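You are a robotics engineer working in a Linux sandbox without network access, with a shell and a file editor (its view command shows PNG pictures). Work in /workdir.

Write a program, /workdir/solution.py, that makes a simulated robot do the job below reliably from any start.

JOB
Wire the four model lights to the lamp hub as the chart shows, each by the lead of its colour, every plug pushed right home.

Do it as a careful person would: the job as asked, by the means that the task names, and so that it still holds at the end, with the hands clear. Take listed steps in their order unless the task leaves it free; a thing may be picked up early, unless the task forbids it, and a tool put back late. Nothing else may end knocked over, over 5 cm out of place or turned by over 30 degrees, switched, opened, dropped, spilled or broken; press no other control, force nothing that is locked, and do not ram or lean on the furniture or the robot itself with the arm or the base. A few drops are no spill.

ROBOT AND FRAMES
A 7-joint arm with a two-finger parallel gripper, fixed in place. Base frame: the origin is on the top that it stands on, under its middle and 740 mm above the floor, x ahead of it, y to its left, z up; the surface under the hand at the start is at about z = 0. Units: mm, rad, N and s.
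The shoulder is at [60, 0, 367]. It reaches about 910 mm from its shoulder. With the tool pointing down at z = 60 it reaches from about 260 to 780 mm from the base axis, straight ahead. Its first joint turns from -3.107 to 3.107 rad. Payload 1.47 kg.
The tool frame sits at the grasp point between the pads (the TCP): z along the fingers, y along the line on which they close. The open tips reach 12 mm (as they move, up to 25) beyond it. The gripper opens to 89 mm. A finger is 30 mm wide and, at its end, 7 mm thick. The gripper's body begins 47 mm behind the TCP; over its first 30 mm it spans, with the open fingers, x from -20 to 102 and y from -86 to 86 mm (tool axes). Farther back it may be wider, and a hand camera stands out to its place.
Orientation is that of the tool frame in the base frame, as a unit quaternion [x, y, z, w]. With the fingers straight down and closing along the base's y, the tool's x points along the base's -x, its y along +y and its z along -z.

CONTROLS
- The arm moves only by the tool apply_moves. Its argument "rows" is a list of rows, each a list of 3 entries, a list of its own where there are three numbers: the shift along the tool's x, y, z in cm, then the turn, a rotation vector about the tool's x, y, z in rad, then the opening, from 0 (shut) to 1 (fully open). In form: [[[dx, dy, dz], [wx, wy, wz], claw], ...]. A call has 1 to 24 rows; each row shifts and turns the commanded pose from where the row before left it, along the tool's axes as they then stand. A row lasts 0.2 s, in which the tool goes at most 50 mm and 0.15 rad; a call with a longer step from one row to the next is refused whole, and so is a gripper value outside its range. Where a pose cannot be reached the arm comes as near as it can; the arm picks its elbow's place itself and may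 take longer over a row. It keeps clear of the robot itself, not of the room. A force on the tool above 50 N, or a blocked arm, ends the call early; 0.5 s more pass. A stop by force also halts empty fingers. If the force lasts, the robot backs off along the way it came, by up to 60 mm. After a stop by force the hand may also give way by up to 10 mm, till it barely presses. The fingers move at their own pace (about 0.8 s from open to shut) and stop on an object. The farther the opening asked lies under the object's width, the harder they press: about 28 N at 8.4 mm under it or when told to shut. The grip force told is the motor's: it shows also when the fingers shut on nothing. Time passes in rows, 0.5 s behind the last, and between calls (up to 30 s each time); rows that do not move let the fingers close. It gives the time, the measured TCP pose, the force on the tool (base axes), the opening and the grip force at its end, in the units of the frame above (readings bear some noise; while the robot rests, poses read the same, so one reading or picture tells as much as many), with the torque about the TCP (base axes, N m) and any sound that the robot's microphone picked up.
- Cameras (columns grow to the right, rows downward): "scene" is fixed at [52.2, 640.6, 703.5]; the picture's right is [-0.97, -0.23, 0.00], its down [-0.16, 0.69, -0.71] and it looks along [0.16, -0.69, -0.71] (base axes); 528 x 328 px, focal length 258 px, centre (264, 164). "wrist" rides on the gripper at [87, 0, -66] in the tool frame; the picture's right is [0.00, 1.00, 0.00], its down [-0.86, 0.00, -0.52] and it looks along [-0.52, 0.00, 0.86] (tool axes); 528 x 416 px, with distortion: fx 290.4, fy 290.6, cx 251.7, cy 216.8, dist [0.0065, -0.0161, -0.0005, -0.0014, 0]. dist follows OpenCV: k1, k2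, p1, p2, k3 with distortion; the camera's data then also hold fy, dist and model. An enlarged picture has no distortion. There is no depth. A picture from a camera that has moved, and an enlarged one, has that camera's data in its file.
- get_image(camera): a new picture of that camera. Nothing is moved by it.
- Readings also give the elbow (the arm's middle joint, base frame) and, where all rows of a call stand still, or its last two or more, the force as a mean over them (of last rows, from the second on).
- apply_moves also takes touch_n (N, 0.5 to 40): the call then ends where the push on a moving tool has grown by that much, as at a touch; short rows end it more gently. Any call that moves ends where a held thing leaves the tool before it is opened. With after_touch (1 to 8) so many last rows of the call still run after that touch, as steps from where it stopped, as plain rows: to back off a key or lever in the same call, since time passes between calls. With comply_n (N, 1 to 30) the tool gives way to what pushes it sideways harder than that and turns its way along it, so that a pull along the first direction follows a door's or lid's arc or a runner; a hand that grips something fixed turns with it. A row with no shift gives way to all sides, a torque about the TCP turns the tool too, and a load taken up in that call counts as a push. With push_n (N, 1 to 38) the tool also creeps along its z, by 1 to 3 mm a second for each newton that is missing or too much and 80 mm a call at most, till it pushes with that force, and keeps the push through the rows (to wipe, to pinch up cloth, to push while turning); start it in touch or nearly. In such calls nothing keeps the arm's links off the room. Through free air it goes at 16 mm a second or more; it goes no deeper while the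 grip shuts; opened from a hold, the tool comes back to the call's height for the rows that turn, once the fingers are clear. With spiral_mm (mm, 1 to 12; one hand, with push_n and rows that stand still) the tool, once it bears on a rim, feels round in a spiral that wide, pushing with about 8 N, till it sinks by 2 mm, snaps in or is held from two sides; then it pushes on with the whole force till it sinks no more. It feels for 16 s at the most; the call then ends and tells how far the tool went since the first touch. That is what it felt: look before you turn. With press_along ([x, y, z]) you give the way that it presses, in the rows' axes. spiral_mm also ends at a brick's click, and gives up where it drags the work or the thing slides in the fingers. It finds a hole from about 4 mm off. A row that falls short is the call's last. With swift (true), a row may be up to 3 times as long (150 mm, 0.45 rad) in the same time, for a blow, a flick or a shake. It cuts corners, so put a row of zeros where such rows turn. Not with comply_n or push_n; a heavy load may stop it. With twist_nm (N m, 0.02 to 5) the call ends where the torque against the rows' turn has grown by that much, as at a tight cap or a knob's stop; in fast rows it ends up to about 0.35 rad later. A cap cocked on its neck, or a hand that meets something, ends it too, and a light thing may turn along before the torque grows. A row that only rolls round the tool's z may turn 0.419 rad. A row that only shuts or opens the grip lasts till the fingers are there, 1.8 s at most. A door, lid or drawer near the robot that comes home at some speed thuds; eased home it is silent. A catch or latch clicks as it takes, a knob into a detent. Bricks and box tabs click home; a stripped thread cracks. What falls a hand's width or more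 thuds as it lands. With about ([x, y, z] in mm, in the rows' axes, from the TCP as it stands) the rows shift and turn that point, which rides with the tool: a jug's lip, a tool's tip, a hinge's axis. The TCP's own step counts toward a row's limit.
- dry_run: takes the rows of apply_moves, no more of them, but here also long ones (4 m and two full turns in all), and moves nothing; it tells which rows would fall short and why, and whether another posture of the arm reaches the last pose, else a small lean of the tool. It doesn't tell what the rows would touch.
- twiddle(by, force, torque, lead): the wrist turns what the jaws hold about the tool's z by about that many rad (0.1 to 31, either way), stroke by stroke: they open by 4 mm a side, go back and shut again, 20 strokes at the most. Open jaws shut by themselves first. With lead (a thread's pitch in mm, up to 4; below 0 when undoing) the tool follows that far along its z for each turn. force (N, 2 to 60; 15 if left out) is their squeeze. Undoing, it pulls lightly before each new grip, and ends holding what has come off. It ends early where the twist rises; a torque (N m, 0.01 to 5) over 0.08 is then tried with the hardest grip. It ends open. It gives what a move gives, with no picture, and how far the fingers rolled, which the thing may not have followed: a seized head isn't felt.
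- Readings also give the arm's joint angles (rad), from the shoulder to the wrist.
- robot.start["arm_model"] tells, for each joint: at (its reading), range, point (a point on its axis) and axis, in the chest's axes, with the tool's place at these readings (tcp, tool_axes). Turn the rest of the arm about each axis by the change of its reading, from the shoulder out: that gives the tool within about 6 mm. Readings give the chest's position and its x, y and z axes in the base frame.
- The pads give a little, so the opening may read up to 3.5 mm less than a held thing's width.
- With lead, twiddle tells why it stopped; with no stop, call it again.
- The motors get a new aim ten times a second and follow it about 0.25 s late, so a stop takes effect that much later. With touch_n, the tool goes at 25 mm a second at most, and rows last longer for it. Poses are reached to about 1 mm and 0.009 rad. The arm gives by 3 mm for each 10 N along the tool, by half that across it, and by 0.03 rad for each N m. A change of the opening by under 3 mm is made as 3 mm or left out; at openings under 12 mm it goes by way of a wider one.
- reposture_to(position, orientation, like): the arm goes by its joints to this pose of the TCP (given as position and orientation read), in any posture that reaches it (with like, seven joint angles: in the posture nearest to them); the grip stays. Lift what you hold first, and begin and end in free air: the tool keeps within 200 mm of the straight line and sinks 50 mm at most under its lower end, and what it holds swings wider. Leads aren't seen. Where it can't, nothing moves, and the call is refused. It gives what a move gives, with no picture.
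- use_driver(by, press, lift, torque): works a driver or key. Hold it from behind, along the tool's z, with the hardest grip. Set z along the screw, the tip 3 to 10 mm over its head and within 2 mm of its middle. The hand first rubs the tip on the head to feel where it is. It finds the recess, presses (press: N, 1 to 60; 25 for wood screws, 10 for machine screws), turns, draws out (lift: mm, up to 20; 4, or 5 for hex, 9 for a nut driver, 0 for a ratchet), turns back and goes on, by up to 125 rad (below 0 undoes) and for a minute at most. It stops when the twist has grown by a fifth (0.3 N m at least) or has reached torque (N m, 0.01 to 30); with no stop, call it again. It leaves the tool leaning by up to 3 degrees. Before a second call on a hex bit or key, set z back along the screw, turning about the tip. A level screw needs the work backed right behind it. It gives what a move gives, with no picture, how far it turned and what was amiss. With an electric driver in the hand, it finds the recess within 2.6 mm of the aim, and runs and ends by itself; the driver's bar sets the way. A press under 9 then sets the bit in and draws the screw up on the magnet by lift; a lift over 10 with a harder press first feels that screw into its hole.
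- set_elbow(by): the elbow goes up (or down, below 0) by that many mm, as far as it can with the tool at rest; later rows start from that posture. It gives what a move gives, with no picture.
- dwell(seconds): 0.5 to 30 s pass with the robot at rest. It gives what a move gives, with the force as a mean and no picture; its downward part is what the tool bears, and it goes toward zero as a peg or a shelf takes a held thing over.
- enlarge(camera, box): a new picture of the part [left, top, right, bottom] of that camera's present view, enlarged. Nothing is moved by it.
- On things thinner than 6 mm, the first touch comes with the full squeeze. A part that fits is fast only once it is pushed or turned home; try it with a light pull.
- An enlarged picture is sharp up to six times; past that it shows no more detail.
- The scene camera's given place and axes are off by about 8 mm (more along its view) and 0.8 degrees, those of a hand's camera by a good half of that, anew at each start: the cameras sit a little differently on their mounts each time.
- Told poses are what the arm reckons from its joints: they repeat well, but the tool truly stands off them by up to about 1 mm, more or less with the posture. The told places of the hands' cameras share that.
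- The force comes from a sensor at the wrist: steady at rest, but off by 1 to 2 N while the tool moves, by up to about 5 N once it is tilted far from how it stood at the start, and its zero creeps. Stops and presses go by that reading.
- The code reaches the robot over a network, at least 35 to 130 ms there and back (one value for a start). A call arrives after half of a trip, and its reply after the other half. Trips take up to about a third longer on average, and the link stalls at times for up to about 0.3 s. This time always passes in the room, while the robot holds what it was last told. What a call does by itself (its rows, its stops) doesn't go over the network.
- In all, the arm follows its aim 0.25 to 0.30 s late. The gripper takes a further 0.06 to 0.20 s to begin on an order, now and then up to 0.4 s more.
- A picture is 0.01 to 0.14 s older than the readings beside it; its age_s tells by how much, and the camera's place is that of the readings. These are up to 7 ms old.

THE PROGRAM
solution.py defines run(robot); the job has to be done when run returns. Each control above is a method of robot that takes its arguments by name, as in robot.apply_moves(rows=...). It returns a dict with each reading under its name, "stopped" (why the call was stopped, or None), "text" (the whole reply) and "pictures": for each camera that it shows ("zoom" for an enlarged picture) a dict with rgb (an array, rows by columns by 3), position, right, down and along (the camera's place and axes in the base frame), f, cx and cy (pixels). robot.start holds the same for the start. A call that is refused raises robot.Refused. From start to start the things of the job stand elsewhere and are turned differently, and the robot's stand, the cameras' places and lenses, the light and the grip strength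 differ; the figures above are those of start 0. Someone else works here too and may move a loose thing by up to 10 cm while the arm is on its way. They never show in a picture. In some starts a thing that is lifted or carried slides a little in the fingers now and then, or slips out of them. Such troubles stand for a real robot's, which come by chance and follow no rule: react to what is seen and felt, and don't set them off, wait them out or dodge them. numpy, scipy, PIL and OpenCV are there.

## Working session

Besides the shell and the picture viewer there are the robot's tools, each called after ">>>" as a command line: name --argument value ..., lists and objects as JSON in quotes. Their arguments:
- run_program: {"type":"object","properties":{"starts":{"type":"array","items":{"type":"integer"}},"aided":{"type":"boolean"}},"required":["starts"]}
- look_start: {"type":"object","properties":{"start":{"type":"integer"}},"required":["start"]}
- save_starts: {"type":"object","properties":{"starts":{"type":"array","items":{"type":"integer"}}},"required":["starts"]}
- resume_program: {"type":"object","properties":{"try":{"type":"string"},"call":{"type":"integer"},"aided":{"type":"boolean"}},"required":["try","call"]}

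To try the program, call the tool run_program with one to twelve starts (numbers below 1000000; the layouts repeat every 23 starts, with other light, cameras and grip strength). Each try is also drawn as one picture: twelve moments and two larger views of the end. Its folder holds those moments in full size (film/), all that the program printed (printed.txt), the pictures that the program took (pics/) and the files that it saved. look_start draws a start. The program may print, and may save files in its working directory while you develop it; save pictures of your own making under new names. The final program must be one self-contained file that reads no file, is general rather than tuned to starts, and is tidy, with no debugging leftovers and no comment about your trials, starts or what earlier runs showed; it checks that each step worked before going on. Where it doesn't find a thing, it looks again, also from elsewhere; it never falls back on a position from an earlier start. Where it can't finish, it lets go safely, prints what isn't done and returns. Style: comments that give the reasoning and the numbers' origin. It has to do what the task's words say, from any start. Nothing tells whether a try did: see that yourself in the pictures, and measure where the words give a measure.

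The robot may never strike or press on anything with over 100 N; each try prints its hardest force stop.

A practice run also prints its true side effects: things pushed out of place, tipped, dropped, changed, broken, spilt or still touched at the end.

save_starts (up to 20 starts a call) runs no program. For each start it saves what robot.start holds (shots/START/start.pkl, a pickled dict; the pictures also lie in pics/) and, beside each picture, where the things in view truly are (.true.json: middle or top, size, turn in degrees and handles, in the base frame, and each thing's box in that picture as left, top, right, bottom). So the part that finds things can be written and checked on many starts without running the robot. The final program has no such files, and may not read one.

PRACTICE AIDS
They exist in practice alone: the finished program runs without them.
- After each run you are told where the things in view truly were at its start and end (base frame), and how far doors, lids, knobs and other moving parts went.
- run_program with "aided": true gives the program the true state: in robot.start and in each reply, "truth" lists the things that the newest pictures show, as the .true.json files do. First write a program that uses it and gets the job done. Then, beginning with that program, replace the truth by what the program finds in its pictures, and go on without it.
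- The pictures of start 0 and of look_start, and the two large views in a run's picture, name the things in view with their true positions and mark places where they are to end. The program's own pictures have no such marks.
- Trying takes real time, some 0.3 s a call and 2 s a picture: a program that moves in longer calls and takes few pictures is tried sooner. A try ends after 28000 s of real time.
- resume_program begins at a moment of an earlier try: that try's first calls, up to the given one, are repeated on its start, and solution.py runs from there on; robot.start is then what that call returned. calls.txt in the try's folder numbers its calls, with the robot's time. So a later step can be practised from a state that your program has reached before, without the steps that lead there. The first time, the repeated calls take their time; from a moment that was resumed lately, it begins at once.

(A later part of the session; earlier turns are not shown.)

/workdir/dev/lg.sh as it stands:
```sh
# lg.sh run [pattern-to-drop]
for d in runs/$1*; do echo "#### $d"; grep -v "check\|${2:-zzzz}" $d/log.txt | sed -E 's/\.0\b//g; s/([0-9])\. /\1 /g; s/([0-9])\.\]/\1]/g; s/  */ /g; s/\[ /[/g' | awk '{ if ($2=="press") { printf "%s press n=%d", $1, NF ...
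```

>>> run_program --starts '[2,3,4]'

```text
start 2: the program ran to its end; ended at 925 s after 607 calls; force stops 0; side effects: none; picture: runs/021_start2/film.png
truly, at the start (base frame, mm): blue lead middle [402.0, 9.0, 2.0]; blue plug middle [537.0, 22.0, 7.0], turned 156.0 degrees; blue plug middle [525.0, -25.0, 7.0], turned 78.0 degrees; red lead middle [355.0, 81.0, 2.0]; red plug middle [485.0, 119.0, 7.0], turned 15.0 degrees; red plug middle [482.0, 71.0, 7.0], turned -93.0 degrees; yellow lead middle [727.0, -9.0, 2.0]; yellow plug middle [604.0, 32.0, 7.0], turned -151.0 degrees; yellow plug middle [596.0, -16.0, 7.0], turned 5.0 degrees; green lead middle [746.0, 154.0, 2.0]; green plug middle [613.0, 132.0, 7.0], turned -162.0 degrees; green plug middle [637.0, 89.0, 7.0], turned 106.0 degrees
truly, at the end (base frame, mm): blue lead middle [729.0, -123.0, 67.0]; blue plug middle [580.0, -105.0, 42.0], turned -100.0 degrees; blue plug middle [860.0, -106.0, 42.0], turned -50.0 degrees; red lead middle [612.0, -82.0, 51.0]; red plug middle [500.0, -105.0, 42.0], turned -120.0 degrees; red plug middle [745.0, -105.0, 42.0], turned -91.0 degrees; yellow lead middle [508.0, -81.0, 51.0]; yellow plug middle [620.0, -105.0, 42.0], turned 111.0 degrees; yellow plug middle [375.0, -105.0, 42.0], turned 101.0 degrees; green lead middle [439.0, -103.0, 66.0]; green plug middle [260.0, -105.0, 42.0], turned 70.0 degrees; green plug middle [539.0, -105.0, 44.0], turned 82.0 degrees; wiring chart middle [572.0, -308.0, 133.0], turned -180.0 degrees
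TROUBLE 3 5 the plug is not seen to lie flat on the table

start 3: the program ran to its end; ended at 1138 s after 748 calls; force stops 2, the hardest at 69 N; side effects: none; picture: runs/021_start3/film.png
truly, at the start (base frame, mm): blue lead middle [246.0, 294.0, 4.0]; blue plug middle [338.0, 390.0, 7.0], turned 27.0 degrees; blue plug middle [357.0, 345.0, 7.0], turned 68.0 degrees; red lead middle [209.0, 197.0, 2.0]; red plug middle [254.0, 324.0, 7.0], turned 68.0 degrees; red plug middle [292.0, 293.0, 7.0], turned 55.0 degrees; yellow lead middle [501.0, 519.0, 2.0]; yellow plug middle [397.0, 433.0, 7.0], turned 15.0 degrees; yellow plug middle [439.0, 408.0, 7.0], turned 76.0 degrees; green lead middle [519.0, 574.0, 4.0]; green plug middle [388.0, 552.0, 7.0], turned 148.0 degrees; green plug middle [408.0, 508.0, 7.0], turned -169.0 degrees; wiring chart middle [621.0, 171.0, 133.0], turned -135.0 degrees
truly, at the end (base frame, mm): blue lead middle [414.0, 278.0, 53.0]; blue plug middle [484.0, 336.0, 42.0], turned -46.0 degrees; blue plug middle [355.0, 376.0, 12.0], turned -102.0 degrees; red lead middle [473.0, 397.0, 67.0]; red plug middle [428.0, 279.0, 42.0], turned -66.0 degrees; red plug middle [601.0, 453.0, 42.0], turned -45.0 degrees; yellow lead middle [384.0, 329.0, 45.0]; yellow plug middle [513.0, 364.0, 43.0], turned 158.0 degrees; yellow plug middle [339.0, 192.0, 43.0], turned 149.0 degrees; green lead middle [387.0, 235.0, 62.0]; green plug middle [258.0, 110.0, 42.0], turned 26.0 degrees; green plug middle [455.0, 307.0, 44.0], turned 121.0 degrees; wiring chart middle [621.0, 171.0, 133.0], turned -135.0 degrees
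TROUBLE 0 6 a move was stopped in row 2: the force on the tool passed its limit at 51 N (the readings are from after the stop); the commanded pose is now the measured one
TROUBLE 1 4 a move was stopped in row 6: the force on the tool changed by as much as was asked; the commanded pose now lies on the row's line, as far along as the tool got
TROUBLE 1 4 a move was stopped in row 1: the held thing left the tool; the commanded pose is now the measured one
TROUBLE 1 4 a move was stopped in row 4: the force on the tool changed by as much as was asked; the commanded pose now lies on the row's line, as far along as the tool got
TROUBLE 1 4 a move was stopped in row 3: the held thing left the tool; the commanded pose is now the measured one
TROUBLE 1 4 a move was stopped in row 2: the held thing left the tool; the commanded pose is now the measured one
TROUBLE 1 4 a move was stopped in row 3: the force on the tool changed by as much as was asked; the commanded pose now lies on the row's line, as far along as the tool got
TROUBLE 1 4 a move was stopped in row 10: the force on the tool changed by as much as was asked; the commanded pose now lies on the row's line, as far along as the tool got
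TROUBLE 1 4 the plug slipped out of the fingers
Not done: the lead of port 2 is not home in its light.

start 4: the program ran to its end; ended at 1033 s after 694 calls; force stops 1, the hardest at 68 N; side effects: none; picture: runs/021_start4/film.png
truly, at the start (base frame, mm): blue lead middle [271.0, -11.0, 2.0]; blue plug middle [393.0, 33.0, 7.0], turned 130.0 degrees; blue plug middle [401.0, -15.0, 7.0], turned -134.0 degrees; red lead middle [332.0, 58.0, 2.0]; red plug middle [448.0, 116.0, 7.0], turned 67.0 degrees; red plug middle [462.0, 70.0, 7.0], turned -86.0 degrees; yellow lead middle [697.0, -10.0, 2.0]; yellow plug middle [564.0, 10.0, 7.0], turned -71.0 degrees; yellow plug middle [573.0, -38.0, 7.0], turned 28.0 degrees; green lead middle [589.0, 43.0, 2.0]; green plug middle [498.0, 23.0, 7.0], turned 156.0 degrees; green plug middle [485.0, -24.0, 7.0], turned 89.0 degrees
truly, at the end (base frame, mm): blue lead middle [596.0, -106.0, 71.0]; blue plug middle [480.0, -105.0, 42.0], turned -100.0 degrees; blue plug middle [760.0, -105.0, 42.0], turned -90.0 degrees; red lead middle [492.0, -59.0, 46.0]; red plug middle [644.0, -105.0, 43.0], turned -82.0 degrees; red plug middle [400.0, -105.0, 42.0], turned -100.0 degrees; yellow lead middle [397.0, -153.0, 52.0]; yellow plug middle [275.0, -105.0, 42.0], turned 60.0 degrees; yellow plug middle [520.0, -105.0, 42.0], turned 110.0 degrees; green lead middle [534.0, -91.0, 63.0]; green plug middle [440.0, -105.0, 42.0], turned 90.0 degrees; green plug middle [467.0, -18.0, 7.0], turned 167.0 degrees; wiring chart middle [460.0, -319.0, 133.0], turned 180.0 degrees
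TROUBLE 2 7 a move was stopped in row 2: the force on the tool passed its limit at 68 N (the readings are from after the stop); the commanded pose is now the measured one
TROUBLE 2 7 the fingers did not get hold of the plug
TROUBLE 2 7 the arm fell short of a pose
TROUBLE 2 7 a move was stopped in row 4: the force on the tool changed by as much as was asked; the commanded pose now lies on the row's line, as far along as the tool got
TROUBLE 2 7 a move was stopped in row 3: the force on the tool changed by as much as was asked; the commanded pose now lies on the row's line, as far along as the tool got
TROUBLE 2 7 a move was stopped in row 3: the force on the tool changed by as much as was asked; the commanded pose now lies on the row's line, as far along as the tool got
TROUBLE 2 7 a move was stopped in row 3: the force on the tool changed by as much as was asked; the commanded pose now lies on the row's line, as far along as the tool got
TROUBLE 2 7 a move was stopped in row 3: the force on the tool changed by as much as was asked; the commanded pose now lies on the row's line, as far along as the tool got
Not done: the lead of port 3 is not home in its light.
```

```bash
cd /workdir; sh dev/lg.sh 021 "sight\|hold\|loose" 75 | sed 's/a move was stopped in row//; s/the force on the tool//'
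```

```text
#### runs/021_start2
[32] cal [1.3 -0.4 5 ] [561 -105.3 27.5] [52 -139 133 3] [6 4 7 5]
[32] == 0 0
[38] plan [100 100] None
[38] moving 0.86 12 0 [561 100] [162 110]
[45] found [593.7 36.4 2.2] [162 88] 0.93
[61] plan [100 1.3] 52
[68] found [555.2 99.8 2.8] [136 85] 0.89
[74] insert 0.32 [136 110]
[92] press n=5 10.6:8/3 10.5:10/2 10.4:13/1 10.2:16/2
[105] press n=10 5:12/1 4.4:16/1 1.2:13/1S 0.8:16/2
[109] seated [0.2 -0 0.1] 1 True
[112] == 0 6
[117] plan [100] None
[117] moving 1.38 1 0 [561 100] [139 110]
[124] found [587.8 -9.8 2.1] [139 88] 0.93
[139] plan [0.3] 60
[146] found [560.1 101.9 7.6] [115 88] 0.88
[152] insert 0.1 [114 100]
[175] press n=10 4.4:19/2 2.4:17/1 0.9:19/1S 0.8:24/1
[179] seated [-0.3 -0.1 0.5] 1 True
[182] == 3 3
[188] plan [4.9 2.4] 60
[195] found [500.1 121 7.5] [7 88] 0.92
[201] insert 1.23 [7 60]
[224] press n=10 5.6:16/2 5.2:18/1 1.5:14/2S 1.1:19/1
[228] seated [-0 -0.1 -0.1] 1 True
[231] == 3 5
[236] plan [3.8] 45
[243] found [492.1 80.7 3.7] [62 79] 0.96
[243] TROUBLE 3 5 the plug is not seen to lie flat on the table
[247] == 3 5
[252] plan [3.8] 45
[252] moving 1.49 1 3.141592653589793 [501 100] [62 90]
[259] found [492.5 83 4.1] [62 93] 1
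[274] plan [1.2] 52
[281] found [503.7 99.2 4.3] [85 84] 0.94
[287] insert 0.08 [85 90]
[313] press n=13 4.6:15/0 3.9:18/2 0.8:16/2S 0:17/1
[317] seated [-0.2 0 -0.1] 0.86 True
[320] == 2 2
[326] plan [100 100] None
[326] moving 1.51 24 3.141592653589793 [501 100] [200 130]
[333] found [623.7 83.6 3.8] [200 92] 1
[349] plan [100 0.7] 60
[356] found [501.9 98.8 8 ] [135 85] 0.88
[362] insert 0.48 [135 80]
[373] SLID [-2.3 -0 0.9] 1.4 0.52
[387] press n=12 3.2:19/1 2.8:21/1 2.4:25/2 1.2:26/1
[391] seated [-0.2 -0 1.6] 0.6 False
[405] press n=12 2.3:30/3 2.3:34/2 2.2:36/2 2.1:40/2
[410] seated [0.3 -0.1 3.6] 0.88 False
[424] press n=12 2.1:27/2 1.9:29/2 1.7:32/1S 1.7:37/3
[429] seated [-1.2 0.2 3.4] 0.61 True
[432] == 2 7
[437] plan [0.5] 60
[444] found [604.1 154.2 3 ] [96 87] 0.87
[450] insert 0.4 [96 70]
[471] press n=8 6.5:18/1 4.2:16/1 2.5:16/1S 2:26/3
[475] seated [-0.1 -0 0.2] 0.62 True
[478] == 1 1
[484] plan [4.9] 52
[491] found [552.4 21 4 ] [-4 87] 0.89
[497] insert 1.52 [-4 80]
[520] press n=10 4.9:18/3 4.9:19/0 0.9:14/2S 0.8:20/3
[524] seated [-0.3 -0 0.8] 0.89 True
[527] == 1 4
[532] plan [] None
[532] moving 2.34 6 0 [541 100] [29 110]
[539] found [537.8 -21.6 3 ] [29 88] 0.94
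[554] plan [1.4] 52
[561] found [543.3 101.9 3 ] [97 87] 0.88
[567] insert 0.43 [97 130]
[593] press n=13 5.2:13/1 4.8:14/2 1.2:11/3S 1.2:16/7
[597] seated [0.1 -0 -0 ] 1 True
#### runs/021_start3
[32] cal [-0.3 -1 -1.9] [471 321.2 27.7] [50 -139 130 4] [6 4 7 5]
[32] == 0 0
[38] plan [100 100] None
[38] moving 1.42 11 3.141592653589793 [269 409] [230 195]
[45] found [390 422.8 8.7] [230 93] 1
[61] plan [0.9 100 ] 60
[68] found [268.9 410.1 5.5] [194 91] 0.97
[74] insert 0.62 [194 155]
[96] press n=9 4.5:10/2 3.8:13/1 1:9/2S -0.1:13/2
[100] seated [0.1 0.4 0.3] 1 True
[103] == 0 6
[108] plan [100] None
[108] moving 5.31 1 3.141592653589793 [340 480] [206 155]
[115] found [425.8 382.5 8 ] [206 93] 1
[117] blocked 13 23.4 [-0.2 -0.2 15.7]
[119] TROUBLE 0 6  2:  passed its limit at 51 N (the readings are from after the sto
[123] == 0 6
[128] plan [100] None
[128] moving 5.33 1 0 [340 480] [206 155]
[135] found [424.5 383.3 6.6] [206 88] 0.93
[150] plan [1.8] 52
[157] found [340.5 479.8 6.2] [162 90] 0.96
[163] insert 0.09 [162 145]
[185] press n=9 5.8:16/1 4.5:20/1 1.2:14/2S 0.9:18/1
[189] seated [0.2 0.4 0.5] 1 True
[192] == 3 3
[198] plan [100] None
[198] moving 1.54 6 0 [340 480] [60 75]
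[205] found [262.6 336.4 10 ] [60 91] 0.93
[221] plan [2.5] 52
[228] found [341.4 476.2 5 ] [66 87] 0.97
[234] insert 0.74 [66 115]
[258] press n=11 4.5:20/1 2.6:16/1 0.6:20/1S 0.6:22/1
[262] seated [0.1 0.1 0.8] 1 True
[265] == 3 5
[270] plan [] None
[270] moving 2.68 4 0 [435 470] [32 55]
[277] found [304.8 305.4 8.6] [33 90] 0.93
[292] plan [1.6] 52
[299] found [432.9 467.1 4.4] [69 87] 0.97
[305] insert 0.59 [69 135]
[333] press n=15 4.5:21/2 4.3:22/1 0.7:21/1S 0.6:24/3
[337] seated [-0 0.1 0.3] 0.84 True
[340] == 2 2
[346] plan [100 100] None
[346] moving 1.09 17 3.141592653589793 [298 438] [208 175]
[353] found [375.7 509.5 7.8] [208 92] 1
[369] plan [100 0.7] 60
[376] found [296.6 438.6 5.1] [176 90] 0.97
[382] insert 0.43 [176 125]
[393] SLID [-1.6 0.1 0.4] 0.8 0.64
[407] press n=12 2.3:18/1 1.3:19/1 0.8:22/0S 0.8:25/2
[411] seated [-0.5 -0.4 1.5] 0.77 True
[414] == 2 7
[419] plan [0.5] 60
[426] found [378.8 573.9 5.3] [135 90] 0.97
[432] insert 0.29 [135 115]
[453] press n=8 5.7:14/2 3.4:14/1 1.8:14/1S 1.3:21/2
[457] seated [0.1 0 0.3] 0.59 True
[460] == 1 1
[466] plan [3.2] 52
[473] found [354.5 394.2 4.1] [16 88] 0.96
[479] insert 2.08 [16 135]
[503] press n=11 5:17/0 2.8:16/1 0.9:16/1S 0.9:20/1
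[507] seated [0.1 0.1 0.7] 0.86 True
[510] == 1 4
[515] plan [] None
[515] moving 3.6 15 0 [340 480] [52 135]
[522] found [377.8 348.5 8.1] [53 90] 0.83
[527] TROUBLE 1 4  6:  changed by as much as was asked; the commanded pose now lies 
[535] == 1 4
[541] plan [] None
[541] moving 2.59 14 0 [340 480] [78 135]
[548] found [374.2 358 8.7] [77 92] 0.71
[552] TROUBLE 1 4  1: the held thing left the tool; the commanded pose is now the measured one
#### runs/021_start4
[32] cal [2.7 -0.1 1.4] [458.5 -104.9 28.9] [52 -141 134 3] [6 4 7 5]
[32] == 0 0
[38] plan [100] None
[38] moving 2.85 12 3.141592653589793 [519 100] [181 130]
[45] found [556.3 -38.2 7.4] [181 93] 1
[61] plan [1.4] 52
[68] found [519.7 111.9 5 ] [150 89] 0.96
[74] insert 0.44 [150 110]
[96] press n=9 5.4:12/2 4.9:15/1 2:12/2S 0.7:15/1
[100] seated [-0.1 -0.1 0.4] 1 True
[103] == 0 6
[108] plan [100] None
[108] moving 2.44 1 3.141592653589793 [519 100] [185 90]
[115] found [544.3 3.4 8.4] [184 90] 1
[130] plan [1.2] 52
[137] found [518.4 98.9 7 ] [93 90] 0.97
[143] insert 0.35 [93 60]
[165] press n=9 4.5:17/2 2:17/0 0.6:17/2S -0.1:24/1
[169] seated [-0 0 -0.2] 1 True
[172] == 3 3
[178] plan [6.1 9 ] 60
[178] moving 1.71 12 0 [519 100] [27 70]
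[185] found [472.7 75.1 7.7] [27 89] 0.94
[201] plan [1.9 9.2] 52
[208] found [519.4 99.5 8 ] [60 92] 0.97
[214] insert 0.64 [60 80]
[235] press n=8 4.6:10/2 3.9:10/1 1.3:9/1S -0.2:12/1
[239] seated [-0.1 0 -0.1] 1 True
[242] == 3 5
[247] plan [5.7] 45
[254] found [458.6 125.3 6.5] [49 88] 0.97
[260] insert 3.15 [48 100]
[284] press n=11 5.5:15/1 4.5:18/1 2:15/2S 0.8:17/0
[288] seated [-0 0 0.8] 0.88 True
[291] == 1 1
[297] plan [100 100] None
[297] moving 1.63 26 0 [399 100] [19 110]
[304] found [404 36.2 7.1] [19 89] 0.94
[320] plan [100 3] 52
[327] found [461.3 94.8 9 ] [34 94] 0.94
[333] insert 1.62 [34 80]
[354] press n=8 4.1:8/1 3.5:10/2 0.9:8/1S -0.5:10/0
[358] seated [-0.1 -0.1 -0.1] 1 True
[361] == 1 4
[366] plan [100] None
[366] moving 1.65 4 3.141592653589793 [439 100] [49 110]
[373] found [413.8 -7.8 7.9] [48 84] 0.99
[388] plan [0.8] 60
[395] found [443.1 98.4 7.1] [89 90] 0.97
[401] insert 0.1 [89 90]
[426] press n=12 5.4:14/1 5:14/1 1.5:12/3S 1:16/2
[430] seated [-0.2 -0.1 0.5] 1 True
[433] == 2 2
[439] plan [2.7] 45
[446] found [488.4 29 4.8] [148 90] 0.97
[452] insert 0.54 [148 90]
[475] press n=10 4.1:18/2 3.4:21/1 -0.5:16/1S -0.8:20/1
[479] seated [-0.1 -0.1 -0 ] 0.82 True
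[482] == 2 7
[487] plan [] None
[487] moving 3.38 23 0 [439 100] [118 90]
[494] found [474 -14.5 8.5] [118 88] 0.82
[496] blocked 13 24.4 [0.7 0.3 5.7]
[498] TROUBLE 2 7  2:  passed its limit at 68 N (the readings are from after the sto
[502] == 2 7
[507] plan [] None
[507] moving 3.37 23 0 [439 100] [117 90]
[514] found [475.2 -14.7 6.8] [117 89] 0.81
[516] blocked 13 23.9 [0.9 -0.3 4 ]
[519] blocked 43 23.5 [2.1 -0.6 22.7]
[528] == 2 7
[533] plan [] None
[533] moving 3.36 23 0 [439 100] [115 90]
[540] found [476.1 -13.9 7.1] [115 89] 0.82
[542] blocked 13 23.9 [0.9 -0.6 3.5]
```

```bash
cd /workdir && ls && wc -l src/*.py && cat src/a_head.py src/b_pic.py src/c_arm.py
```

```text
__pycache__
dev
fits.pkl
log.txt
mk.sh
mont.py
pics
runs
shots
solution.py
src
start0
v
   72 src/a_head.py
  105 src/b_pic.py
  210 src/c_arm.py
  108 src/d_sockets.py
   53 src/e_chart.py
  132 src/f_plugs.py
   87 src/g_bench.py
  164 src/h_plan.py
  436 src/i_job.py
 1367 total
"""Wire four model lights to the lamp hub as the chart shows.

The plugs lie flat and the sockets face up, so each plug has to be turned by
90 degrees in the hand's pitch: it is taken with the hand leaning far over
behind it, and stands upright once the hand leans the other way.  A plug that
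the hand cannot lean over is first moved to a better place, gripped from above.

Everything is found with the wrist camera, whose mounting error is fitted from
several views of the sockets.  Lengths are in mm, angles in rad, forces in N.
"""
import contextlib
import itertools

import cv2
import numpy as np
from scipy.optimize import least_squares, linear_sum_assignment
from scipy.spatial import cKDTree
from scipy.spatial.transform import Rotation

UP = np.array([0.0, 0.0, 1.0])
DEG = np.pi / 180

# The parts, as measured in enlarged pictures.
SOCKET_Z = 28.0          # top of the hub and of the lights' bases
SOCKET_RADIUS = 9.0      # the disc round each hole
PORT_PITCH = 40.0
LABEL_AHEAD = 28.0       # a light's label, in front of its socket
CHART_BEHIND = 105.0     # the chart's foot lies at least this far behind the sockets
CHART_LEAN = 20 * DEG
TABLE_AHEAD = 270.0      # the table's edge, in front of the sockets
PLUG_HALF = 6.5          # the body is 13 mm square ...
BODY_LENGTH = 26.0       # ... and this long; a plug's origin is the middle of its front
EDGE_RADIUS = 2.0
PIN_LENGTH = 9.0
BOOT_LENGTH = 11.0
BOOT_RADII = (4.25, 2.5)
CORD_RADIUS = 1.6

# The robot.
FULL_OPENING = 88.8
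CAMERA_TILT = 31 * DEG   # the lean at which the wrist camera looks straight down
LEVER = 300.0            # mm that weigh as much as one rad in the kinematics
HIGH = 360.0             # a change of posture may sink 50 mm and must still clear the 265 mm chart


class Trouble(Exception):
    """A step did not work; the caller tries again or gives up."""


def unit(v):
    return np.asarray(v, float) / np.linalg.norm(v)


def heading(angle):
    """Level unit vector(s) at that angle from the base's x."""
    angle = np.asarray(angle, float)
    return np.stack([np.cos(angle), np.sin(angle), np.zeros_like(angle)], -1)


def bearing(v):
    v = np.asarray(v, float)
    return np.arctan2(v[..., 1], v[..., 0])


def wrapped(angle):
    return (angle + np.pi) % (2 * np.pi) - np.pi


def at_height(point, z):
    return np.array([point[0], point[1], z], float)


# --------------------------------------------------------------------------
# Pictures
# --------------------------------------------------------------------------

class Picture:
    """A wrist picture with its camera's geometry.

    `mount` corrects the told pose of the camera (shift and rotation vector in
    the camera's own axes); `gains` make the grey table neutral.
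    """

    def __init__(self, data, mount=np.zeros(6), gains=np.ones(3)):
        self.data = data
        self.rgb = (np.asarray(data["rgb"], np.float32) * gains).astype(np.float32)
        self.f = np.array([data["f"], data.get("fy", data["f"])], float)
        self.centre = np.array([data["cx"], data["cy"]], float)
        self.dist = np.array(data.get("dist", np.zeros(5)), float)
        self.remount(mount)

    def remount(self, mount):
        told = np.column_stack([self.data[k] for k in ("right", "down", "along")])
        self.eye = np.asarray(self.data["position"], float) + told @ mount[:3]
        self.axes = told @ Rotation.from_rotvec(mount[3:]).as_matrix()

    def project(self, points):
        d = (np.asarray(points, float) - self.eye) @ self.axes
        xy = d[..., :2] / np.maximum(d[..., 2:], 1e-3)
        xy = np.clip(xy, -2, 2)      # far outside the picture the lens model folds back
        x, y = xy[..., 0], xy[..., 1]
        k1, k2, p1, p2, k3 = self.dist
        r = np.minimum(x * x + y * y, 2.0)
        radial = 1 + r * (k1 + r * (k2 + r * k3))
        xy = np.stack([x * radial + 2 * p1 * x * y + p2 * (r + 2 * x * x),
                       y * radial + 2 * p2 * x * y + p1 * (r + 2 * y * y)], -1)
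        return self.centre + self.f * xy

    def rays(self, pixels):
        camera = np.array([[self.f[0], 0, self.centre[0]], [0, self.f[1], self.centre[1]], [0, 0, 1]])
        pixels = np.asarray(pixels, float)
        xy = cv2.undistortPoints(pixels.reshape(-1, 1, 2), camera, self.dist).reshape(pixels.shape)
        return np.concatenate([xy, np.ones_like(xy[..., :1])], -1) @ self.axes.T

    def on_plane(self, pixels, point, normal=UP):
        rays = self.rays(pixels)
        return self.eye + rays * ((point - self.eye) @ normal / (rays @ normal))[..., None]

    def scale(self, point):
        """Pixels per mm at that point."""
        return self.f[0] / ((np.asarray(point) - self.eye) @ self.axes[:, 2])

    def inside(self, pixels, margin=0):
        height, width = self.rgb.shape[:2]
        return ((pixels >= margin) & (pixels <= np.array([width, height]) - 1 - margin)).all(-1)

    def sample(self, pixels, layer=None):
        """Values at a 2-D array of pixel places; zero outside the picture."""
        return cv2.remap(self.rgb if layer is None else layer, np.asarray(pixels, np.float32), None,
                         cv2.INTER_LINEAR)

    def flatten(self, grid, step, layer=None):
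        """The picture as it lies on a grid of points, `step` apart."""
        layer = self.rgb if layer is None else layer
        shrink = self.scale(grid[grid.shape[0] // 2, grid.shape[1] // 2]) * step
        if shrink > 1.5:
            layer = cv2.GaussianBlur(layer, (0, 0), 0.4 * shrink)
        return self.sample(self.project(grid), layer)


def plane_grid(middle, half_width, half_height, step, right=(1, 0, 0), down=(0, 1, 0)):
    cols = np.arange(-round(half_width / step), round(half_width / step) + 1) * step
    rows = np.arange(-round(half_height / step), round(half_height / step) + 1) * step
    return middle + cols[None, :, None] * np.array(right) + rows[:, None, None] * np.array(down)


def grey_gains(rgb):
    """Channel gains that take the cast off the table, the commonest pale thing in an overview."""
    pixels = np.asarray(rgb, float).reshape(-1, 3)
    top = pixels.max(1)
    pale = (np.ptp(pixels, axis=1) < 0.25 * top) & (top > 0.6 * np.median(top)) & (top < 250)
    tint = np.median(pixels[pale] / pixels[pale].mean(1, keepdims=True), 0)
    return 1 / tint


def hue_saturation_value(rgb):
    return cv2.split(cv2.cvtColor(rgb, cv2.COLOR_RGB2HSV))


def ring_mean(layer, inner, outer):
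    """Mean of a layer over a ring (radii in pixels) round every pixel."""
    span = np.arange(-int(outer), int(outer) + 1)
    radius = np.hypot(*np.meshgrid(span, span))
    kernel = ((radius >= inner) & (radius <= outer)).astype(np.float32)
    return cv2.filter2D(layer.astype(np.float32), -1, kernel / kernel.sum())


def peaks(score, least, apart):
    """Row and column of the local maxima above `least`, the best first."""
    top = cv2.dilate(score, np.ones((2 * apart + 1, 2 * apart + 1), np.uint8))
    found = []
    for place in sorted(map(tuple, np.argwhere((score >= top) & (score > least))), key=lambda p: -score[p]):
        if all(np.hypot(place[0] - r, place[1] - c) > apart for r, c in found):
            found.append(place)
    return found


# --------------------------------------------------------------------------
# The arm.  A pose is (x, y, z, yaw, lean): the fingers always close along a
# level line, the camera side faces `yaw`, and `lean` tips the fingers that way.
# --------------------------------------------------------------------------

def tool_axes(pose):
    pose = np.asarray(pose, float)
    ahead, cos, sin = heading(pose[..., 3]), np.cos(pose[..., 4:]), np.sin(pose[..., 4:])
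    x, z = ahead * cos + UP * sin, ahead * sin - UP * cos
    return np.stack([x, np.cross(z, x), z], -1)


def rotation_vector(matrix):
    return Rotation.from_matrix(matrix).as_rotvec()


def pose_with(in_tool, place, yaw, lean):
    """The pose(s) that bring a point of the hand to `place`."""
    place = np.asarray(place, float)
    shape = np.broadcast_shapes(place.shape[:-1], np.shape(yaw), np.shape(lean))
    pose = np.zeros(shape + (5,))
    pose[..., 3], pose[..., 4] = yaw, lean
    pose[..., :3] = place - (tool_axes(pose) @ np.asarray(in_tool, float)[..., None])[..., 0]
    return pose


def shifted(pose, by):
    return pose + np.concatenate([by, np.zeros(np.shape(by)[:-1] + (2,))], -1)


def in_steps(start, waypoints, mm, rad):
    """Poses along straight pieces, at most that far apart (also for a batch of paths)."""
    for end in waypoints:
        change = end - start
        count = max(np.linalg.norm(change[..., :3], axis=-1).max() / mm,
                    np.linalg.norm(change[..., 3:], axis=-1).max() / rad, 1)
        for part in np.linspace(0, 1, int(np.ceil(count)) + 1)[1:]:
            yield start + part * change
        start = end


class Chain:
    """The arm's kinematics, for many postures at once."""

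    def __init__(self, start):
        model, chest = start["arm_model"], np.array(start["chest position"], float)
        self.points = np.array(model["point"]) + chest
        self.axes = np.array([unit(axis) for axis in model["axis"]])
        self.cross = np.cross(np.eye(3), self.axes[:, None])
        self.zero = np.array(model["at"], float)
        self.tcp = np.array(model["tcp"]) + chest
        self.tool = Rotation.from_matrix(np.array(model["tool_axes"]).T).as_matrix()
        self.low, self.high = np.array(model["range"], float).T

    def forward(self, q):
        """TCP, tool axes, and a point and direction of each joint's axis."""
        turn, shift = np.broadcast_to(np.eye(3), (len(q), 3, 3)), np.zeros((len(q), 3))
        points, axes = np.empty((2, len(q), 7, 3))
        for j, angle in enumerate((q - self.zero).T[..., None, None]):
            points[:, j], axes[:, j] = turn @ self.points[j] + shift, turn @ self.axes[j]
            cross = self.cross[j]
            turn = turn @ (np.eye(3) + np.sin(angle) * cross + (1 - np.cos(angle)) * (cross @ cross))
            shift = points[:, j] - turn @ self.points[j]
        return turn @ self.tcp + shift, turn @ self.tool, points, axes

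    def toward(self, q, pose, third=None):
        """The least change of the joints toward a pose, as the robot's controller takes it,
        and the miss before it.  `third` asks for an angle of joint 3, which swings the elbow."""
        tcp, tool, points, axes = self.forward(q)
        turn = rotation_vector(tool_axes(pose) @ tool.transpose(0, 2, 1))
        miss = np.hstack([(pose[..., :3] - tcp) / LEVER, turn])
        jacobian = np.concatenate([np.cross(axes, tcp[:, None] - points) / LEVER, axes], -1)
        if third is not None:
            miss = np.column_stack([miss, third - q[:, 2]])
            jacobian = np.concatenate([jacobian, np.broadcast_to(np.eye(7)[:, 2:3], (len(q), 7, 1))], -1)
        normal = jacobian.transpose(0, 2, 1) @ jacobian + 2e-4 * np.eye(miss.shape[1])
        change = (jacobian @ np.linalg.solve(normal, miss[..., None]))[..., 0]
        change *= 0.4 / np.maximum(np.abs(change).max(1, keepdims=True), 0.4)
        return change, LEVER * np.linalg.norm(miss[:, :6], axis=1)

    def margin(self, q):
        return np.minimum(q - self.low, self.high - q).min(-1)

    def postures(self, pose, thirds=(0, -0.4, 0.4, -0.8, 0.8)):
        """Elbow-up postures that reach a pose, the least swung first."""
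        thirds = np.array(thirds, float)
        azimuth = bearing(pose[:3] - self.points[0])
        q = np.tile([azimuth, 0, 0, 1.5, 0, 1.5, wrapped(azimuth - pose[3])], (len(thirds), 1))
        for _ in range(40):
            change, miss = self.toward(q, pose, thirds)
            q = q + change
        q[:, 6] = wrapped(q[:, 6])
        return q[(miss < 0.5) & (self.margin(q) > 0.05)]


class Arm:
    """Moves and pictures."""

    def __init__(self, robot):
        self.robot = robot
        self.chain = Chain(robot.start)
        self.mount, self.gains = np.zeros(6), np.ones(3)
        self.yaw, self.opening = 0.0, FULL_OPENING
        self.note(robot.start)
        self.lens = dict(robot.start["pictures"]["wrist"])
        self.camera_place = self.axes.T @ (np.array(self.lens["position"]) - self.tcp)
        self.camera_axes = {k: self.axes.T @ np.array(self.lens[k]) for k in ("right", "down", "along")}

    def note(self, reply):
        self.reply = reply
        self.tcp = np.array(reply["position"], float)
        self.axes = Rotation.from_quat(reply["orientation"]).as_matrix()
        self.force = np.array(reply["ft_force"], float)
        self.width = reply["gripper_width"]
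        self.joints = np.array(reply["joint angles"], float)
        self.yaw += wrapped(bearing(self.axes[:, 1]) + np.pi / 2 - self.yaw)
        lean = np.arctan2(self.axes[:, 2] @ heading(self.yaw), -self.axes[2, 2])
        self.pose = np.array([*self.tcp, self.yaw, lean])
        return reply

    def row(self, shift=(0, 0, 0), turn=(0, 0, 0)):
        return [[float(v) / 10 for v in shift], [float(v) for v in turn], self.opening / FULL_OPENING]

    def rows(self, poses):
        rows, tcp, axes = [], self.tcp, self.axes
        for pose in poses:
            rows.append(self.row(axes.T @ (pose[:3] - tcp), rotation_vector(axes.T @ tool_axes(pose))))
            tcp, axes = pose[:3], tool_axes(pose)
        return rows

    def can_follow(self, waypoints):
        """Ask the robot, which also keeps clear of its own body, whether a path is in reach."""
        try:
            rows = self.rows(in_steps(self.pose, waypoints, 150, 0.6))
            return "would fall short" not in self.robot.dry_run(rows=rows)["text"]
        except self.robot.Refused:
            return False

    def move(self, *waypoints, step=40.0, **options):
        """Go through the waypoints; False if something stopped the arm."""
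        poses = list(in_steps(self.pose, waypoints, step, min(0.13, step / 200)))
        poses.append(poses[-1])      # a row at rest lets the arm settle
        for first in range(0, len(poses), 24):
            part = poses[first:first + 24]
            rows, self.yaw = self.rows(part), part[-1][3]
            if self.note(self.robot.apply_moves(rows=rows, **options))["stopped"]:
                return False
            if np.linalg.norm(self.tcp - part[-1][:3]) > 8 or np.abs(self.axes - tool_axes(part[-1])).max() > 0.06:
                raise Trouble("the arm fell short of a pose")
        return True

    def go(self, *waypoints, **options):
        """A move that should meet nothing."""
        if not self.move(*waypoints, **options):
            raise Trouble(f"a move was {self.reply['stopped']}")

    def nudge(self, shift, turn=np.zeros(3)):
        """Shift and turn the commanded pose, which under load lies beyond the measured one."""
        self.note(self.robot.apply_moves(rows=[self.row(self.axes.T @ shift / 2, self.axes.T @ turn / 2)] * 2))

    def grip(self, opening):
        self.opening = float(opening)
        self.note(self.robot.apply_moves(rows=[self.row()]))

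    def rest(self, seconds=0.5):
        self.note(self.robot.dwell(seconds=seconds))

    def fly(self, pose, posture=None):
        """Take the empty hand to a high pose, by the joints."""
        if posture is None:
            postures = self.chain.postures(pose)
            if not len(postures):
                raise Trouble("a pose is out of reach")
            posture = postures[0]
        if self.tcp[2] < HIGH - 5:
            with contextlib.suppress(Trouble):      # as high as the arm gets in this posture
                self.go(shifted(self.pose, (HIGH - self.tcp[2]) * UP))
        self.yaw = pose[3]      # yaw is counted on past a half turn, so that routes say which way round
        try:
            self.note(self.robot.reposture_to(
                position=pose[:3].tolist(), like=posture.tolist(),
                orientation=Rotation.from_matrix(tool_axes(pose)).as_quat().tolist()))
        except self.robot.Refused as refusal:
            raise Trouble(f"a change of posture was refused: {refusal}")
        self.rest()

    def viewpoint(self, target, distance, yaw, lean):
        """The pose from which the camera sees `target` in the middle of its picture."""
        return pose_with(self.camera_place + distance * self.camera_axes["along"], target, yaw, lean)

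    def outlook(self):
        """The camera's present geometry, without taking a picture."""
        told = {k: self.axes @ axis for k, axis in self.camera_axes.items()}
        return Picture({**self.lens, **told, "position": self.tcp + self.axes @ self.camera_place}, self.mount)

    def look(self, points=None, border=0.0):
        """A wrist picture; with `points`, one enlarged to show them and `border` mm round them."""
        if points is None:
            data = self.robot.get_image(camera="wrist")["pictures"]["wrist"]
        else:
            view, points = self.outlook(), np.reshape(points, (-1, 3))
            pixels, size = view.project(points), np.array(view.rgb.shape[1::-1])
            need = np.ptp(pixels, axis=0) + 2 * border * view.scale(points).max()
            box = size * np.clip((need / size).max(), 1 / 6, 1)
            corner = np.clip((pixels.min(0) + pixels.max(0) - box) / 2, 0, size - box)
            box = [int(v) for v in (*corner, *(corner + box))]
            data = self.robot.enlarge(camera="wrist", box=box)["pictures"]["zoom"]
        return Picture(data, self.mount, self.gains)
```

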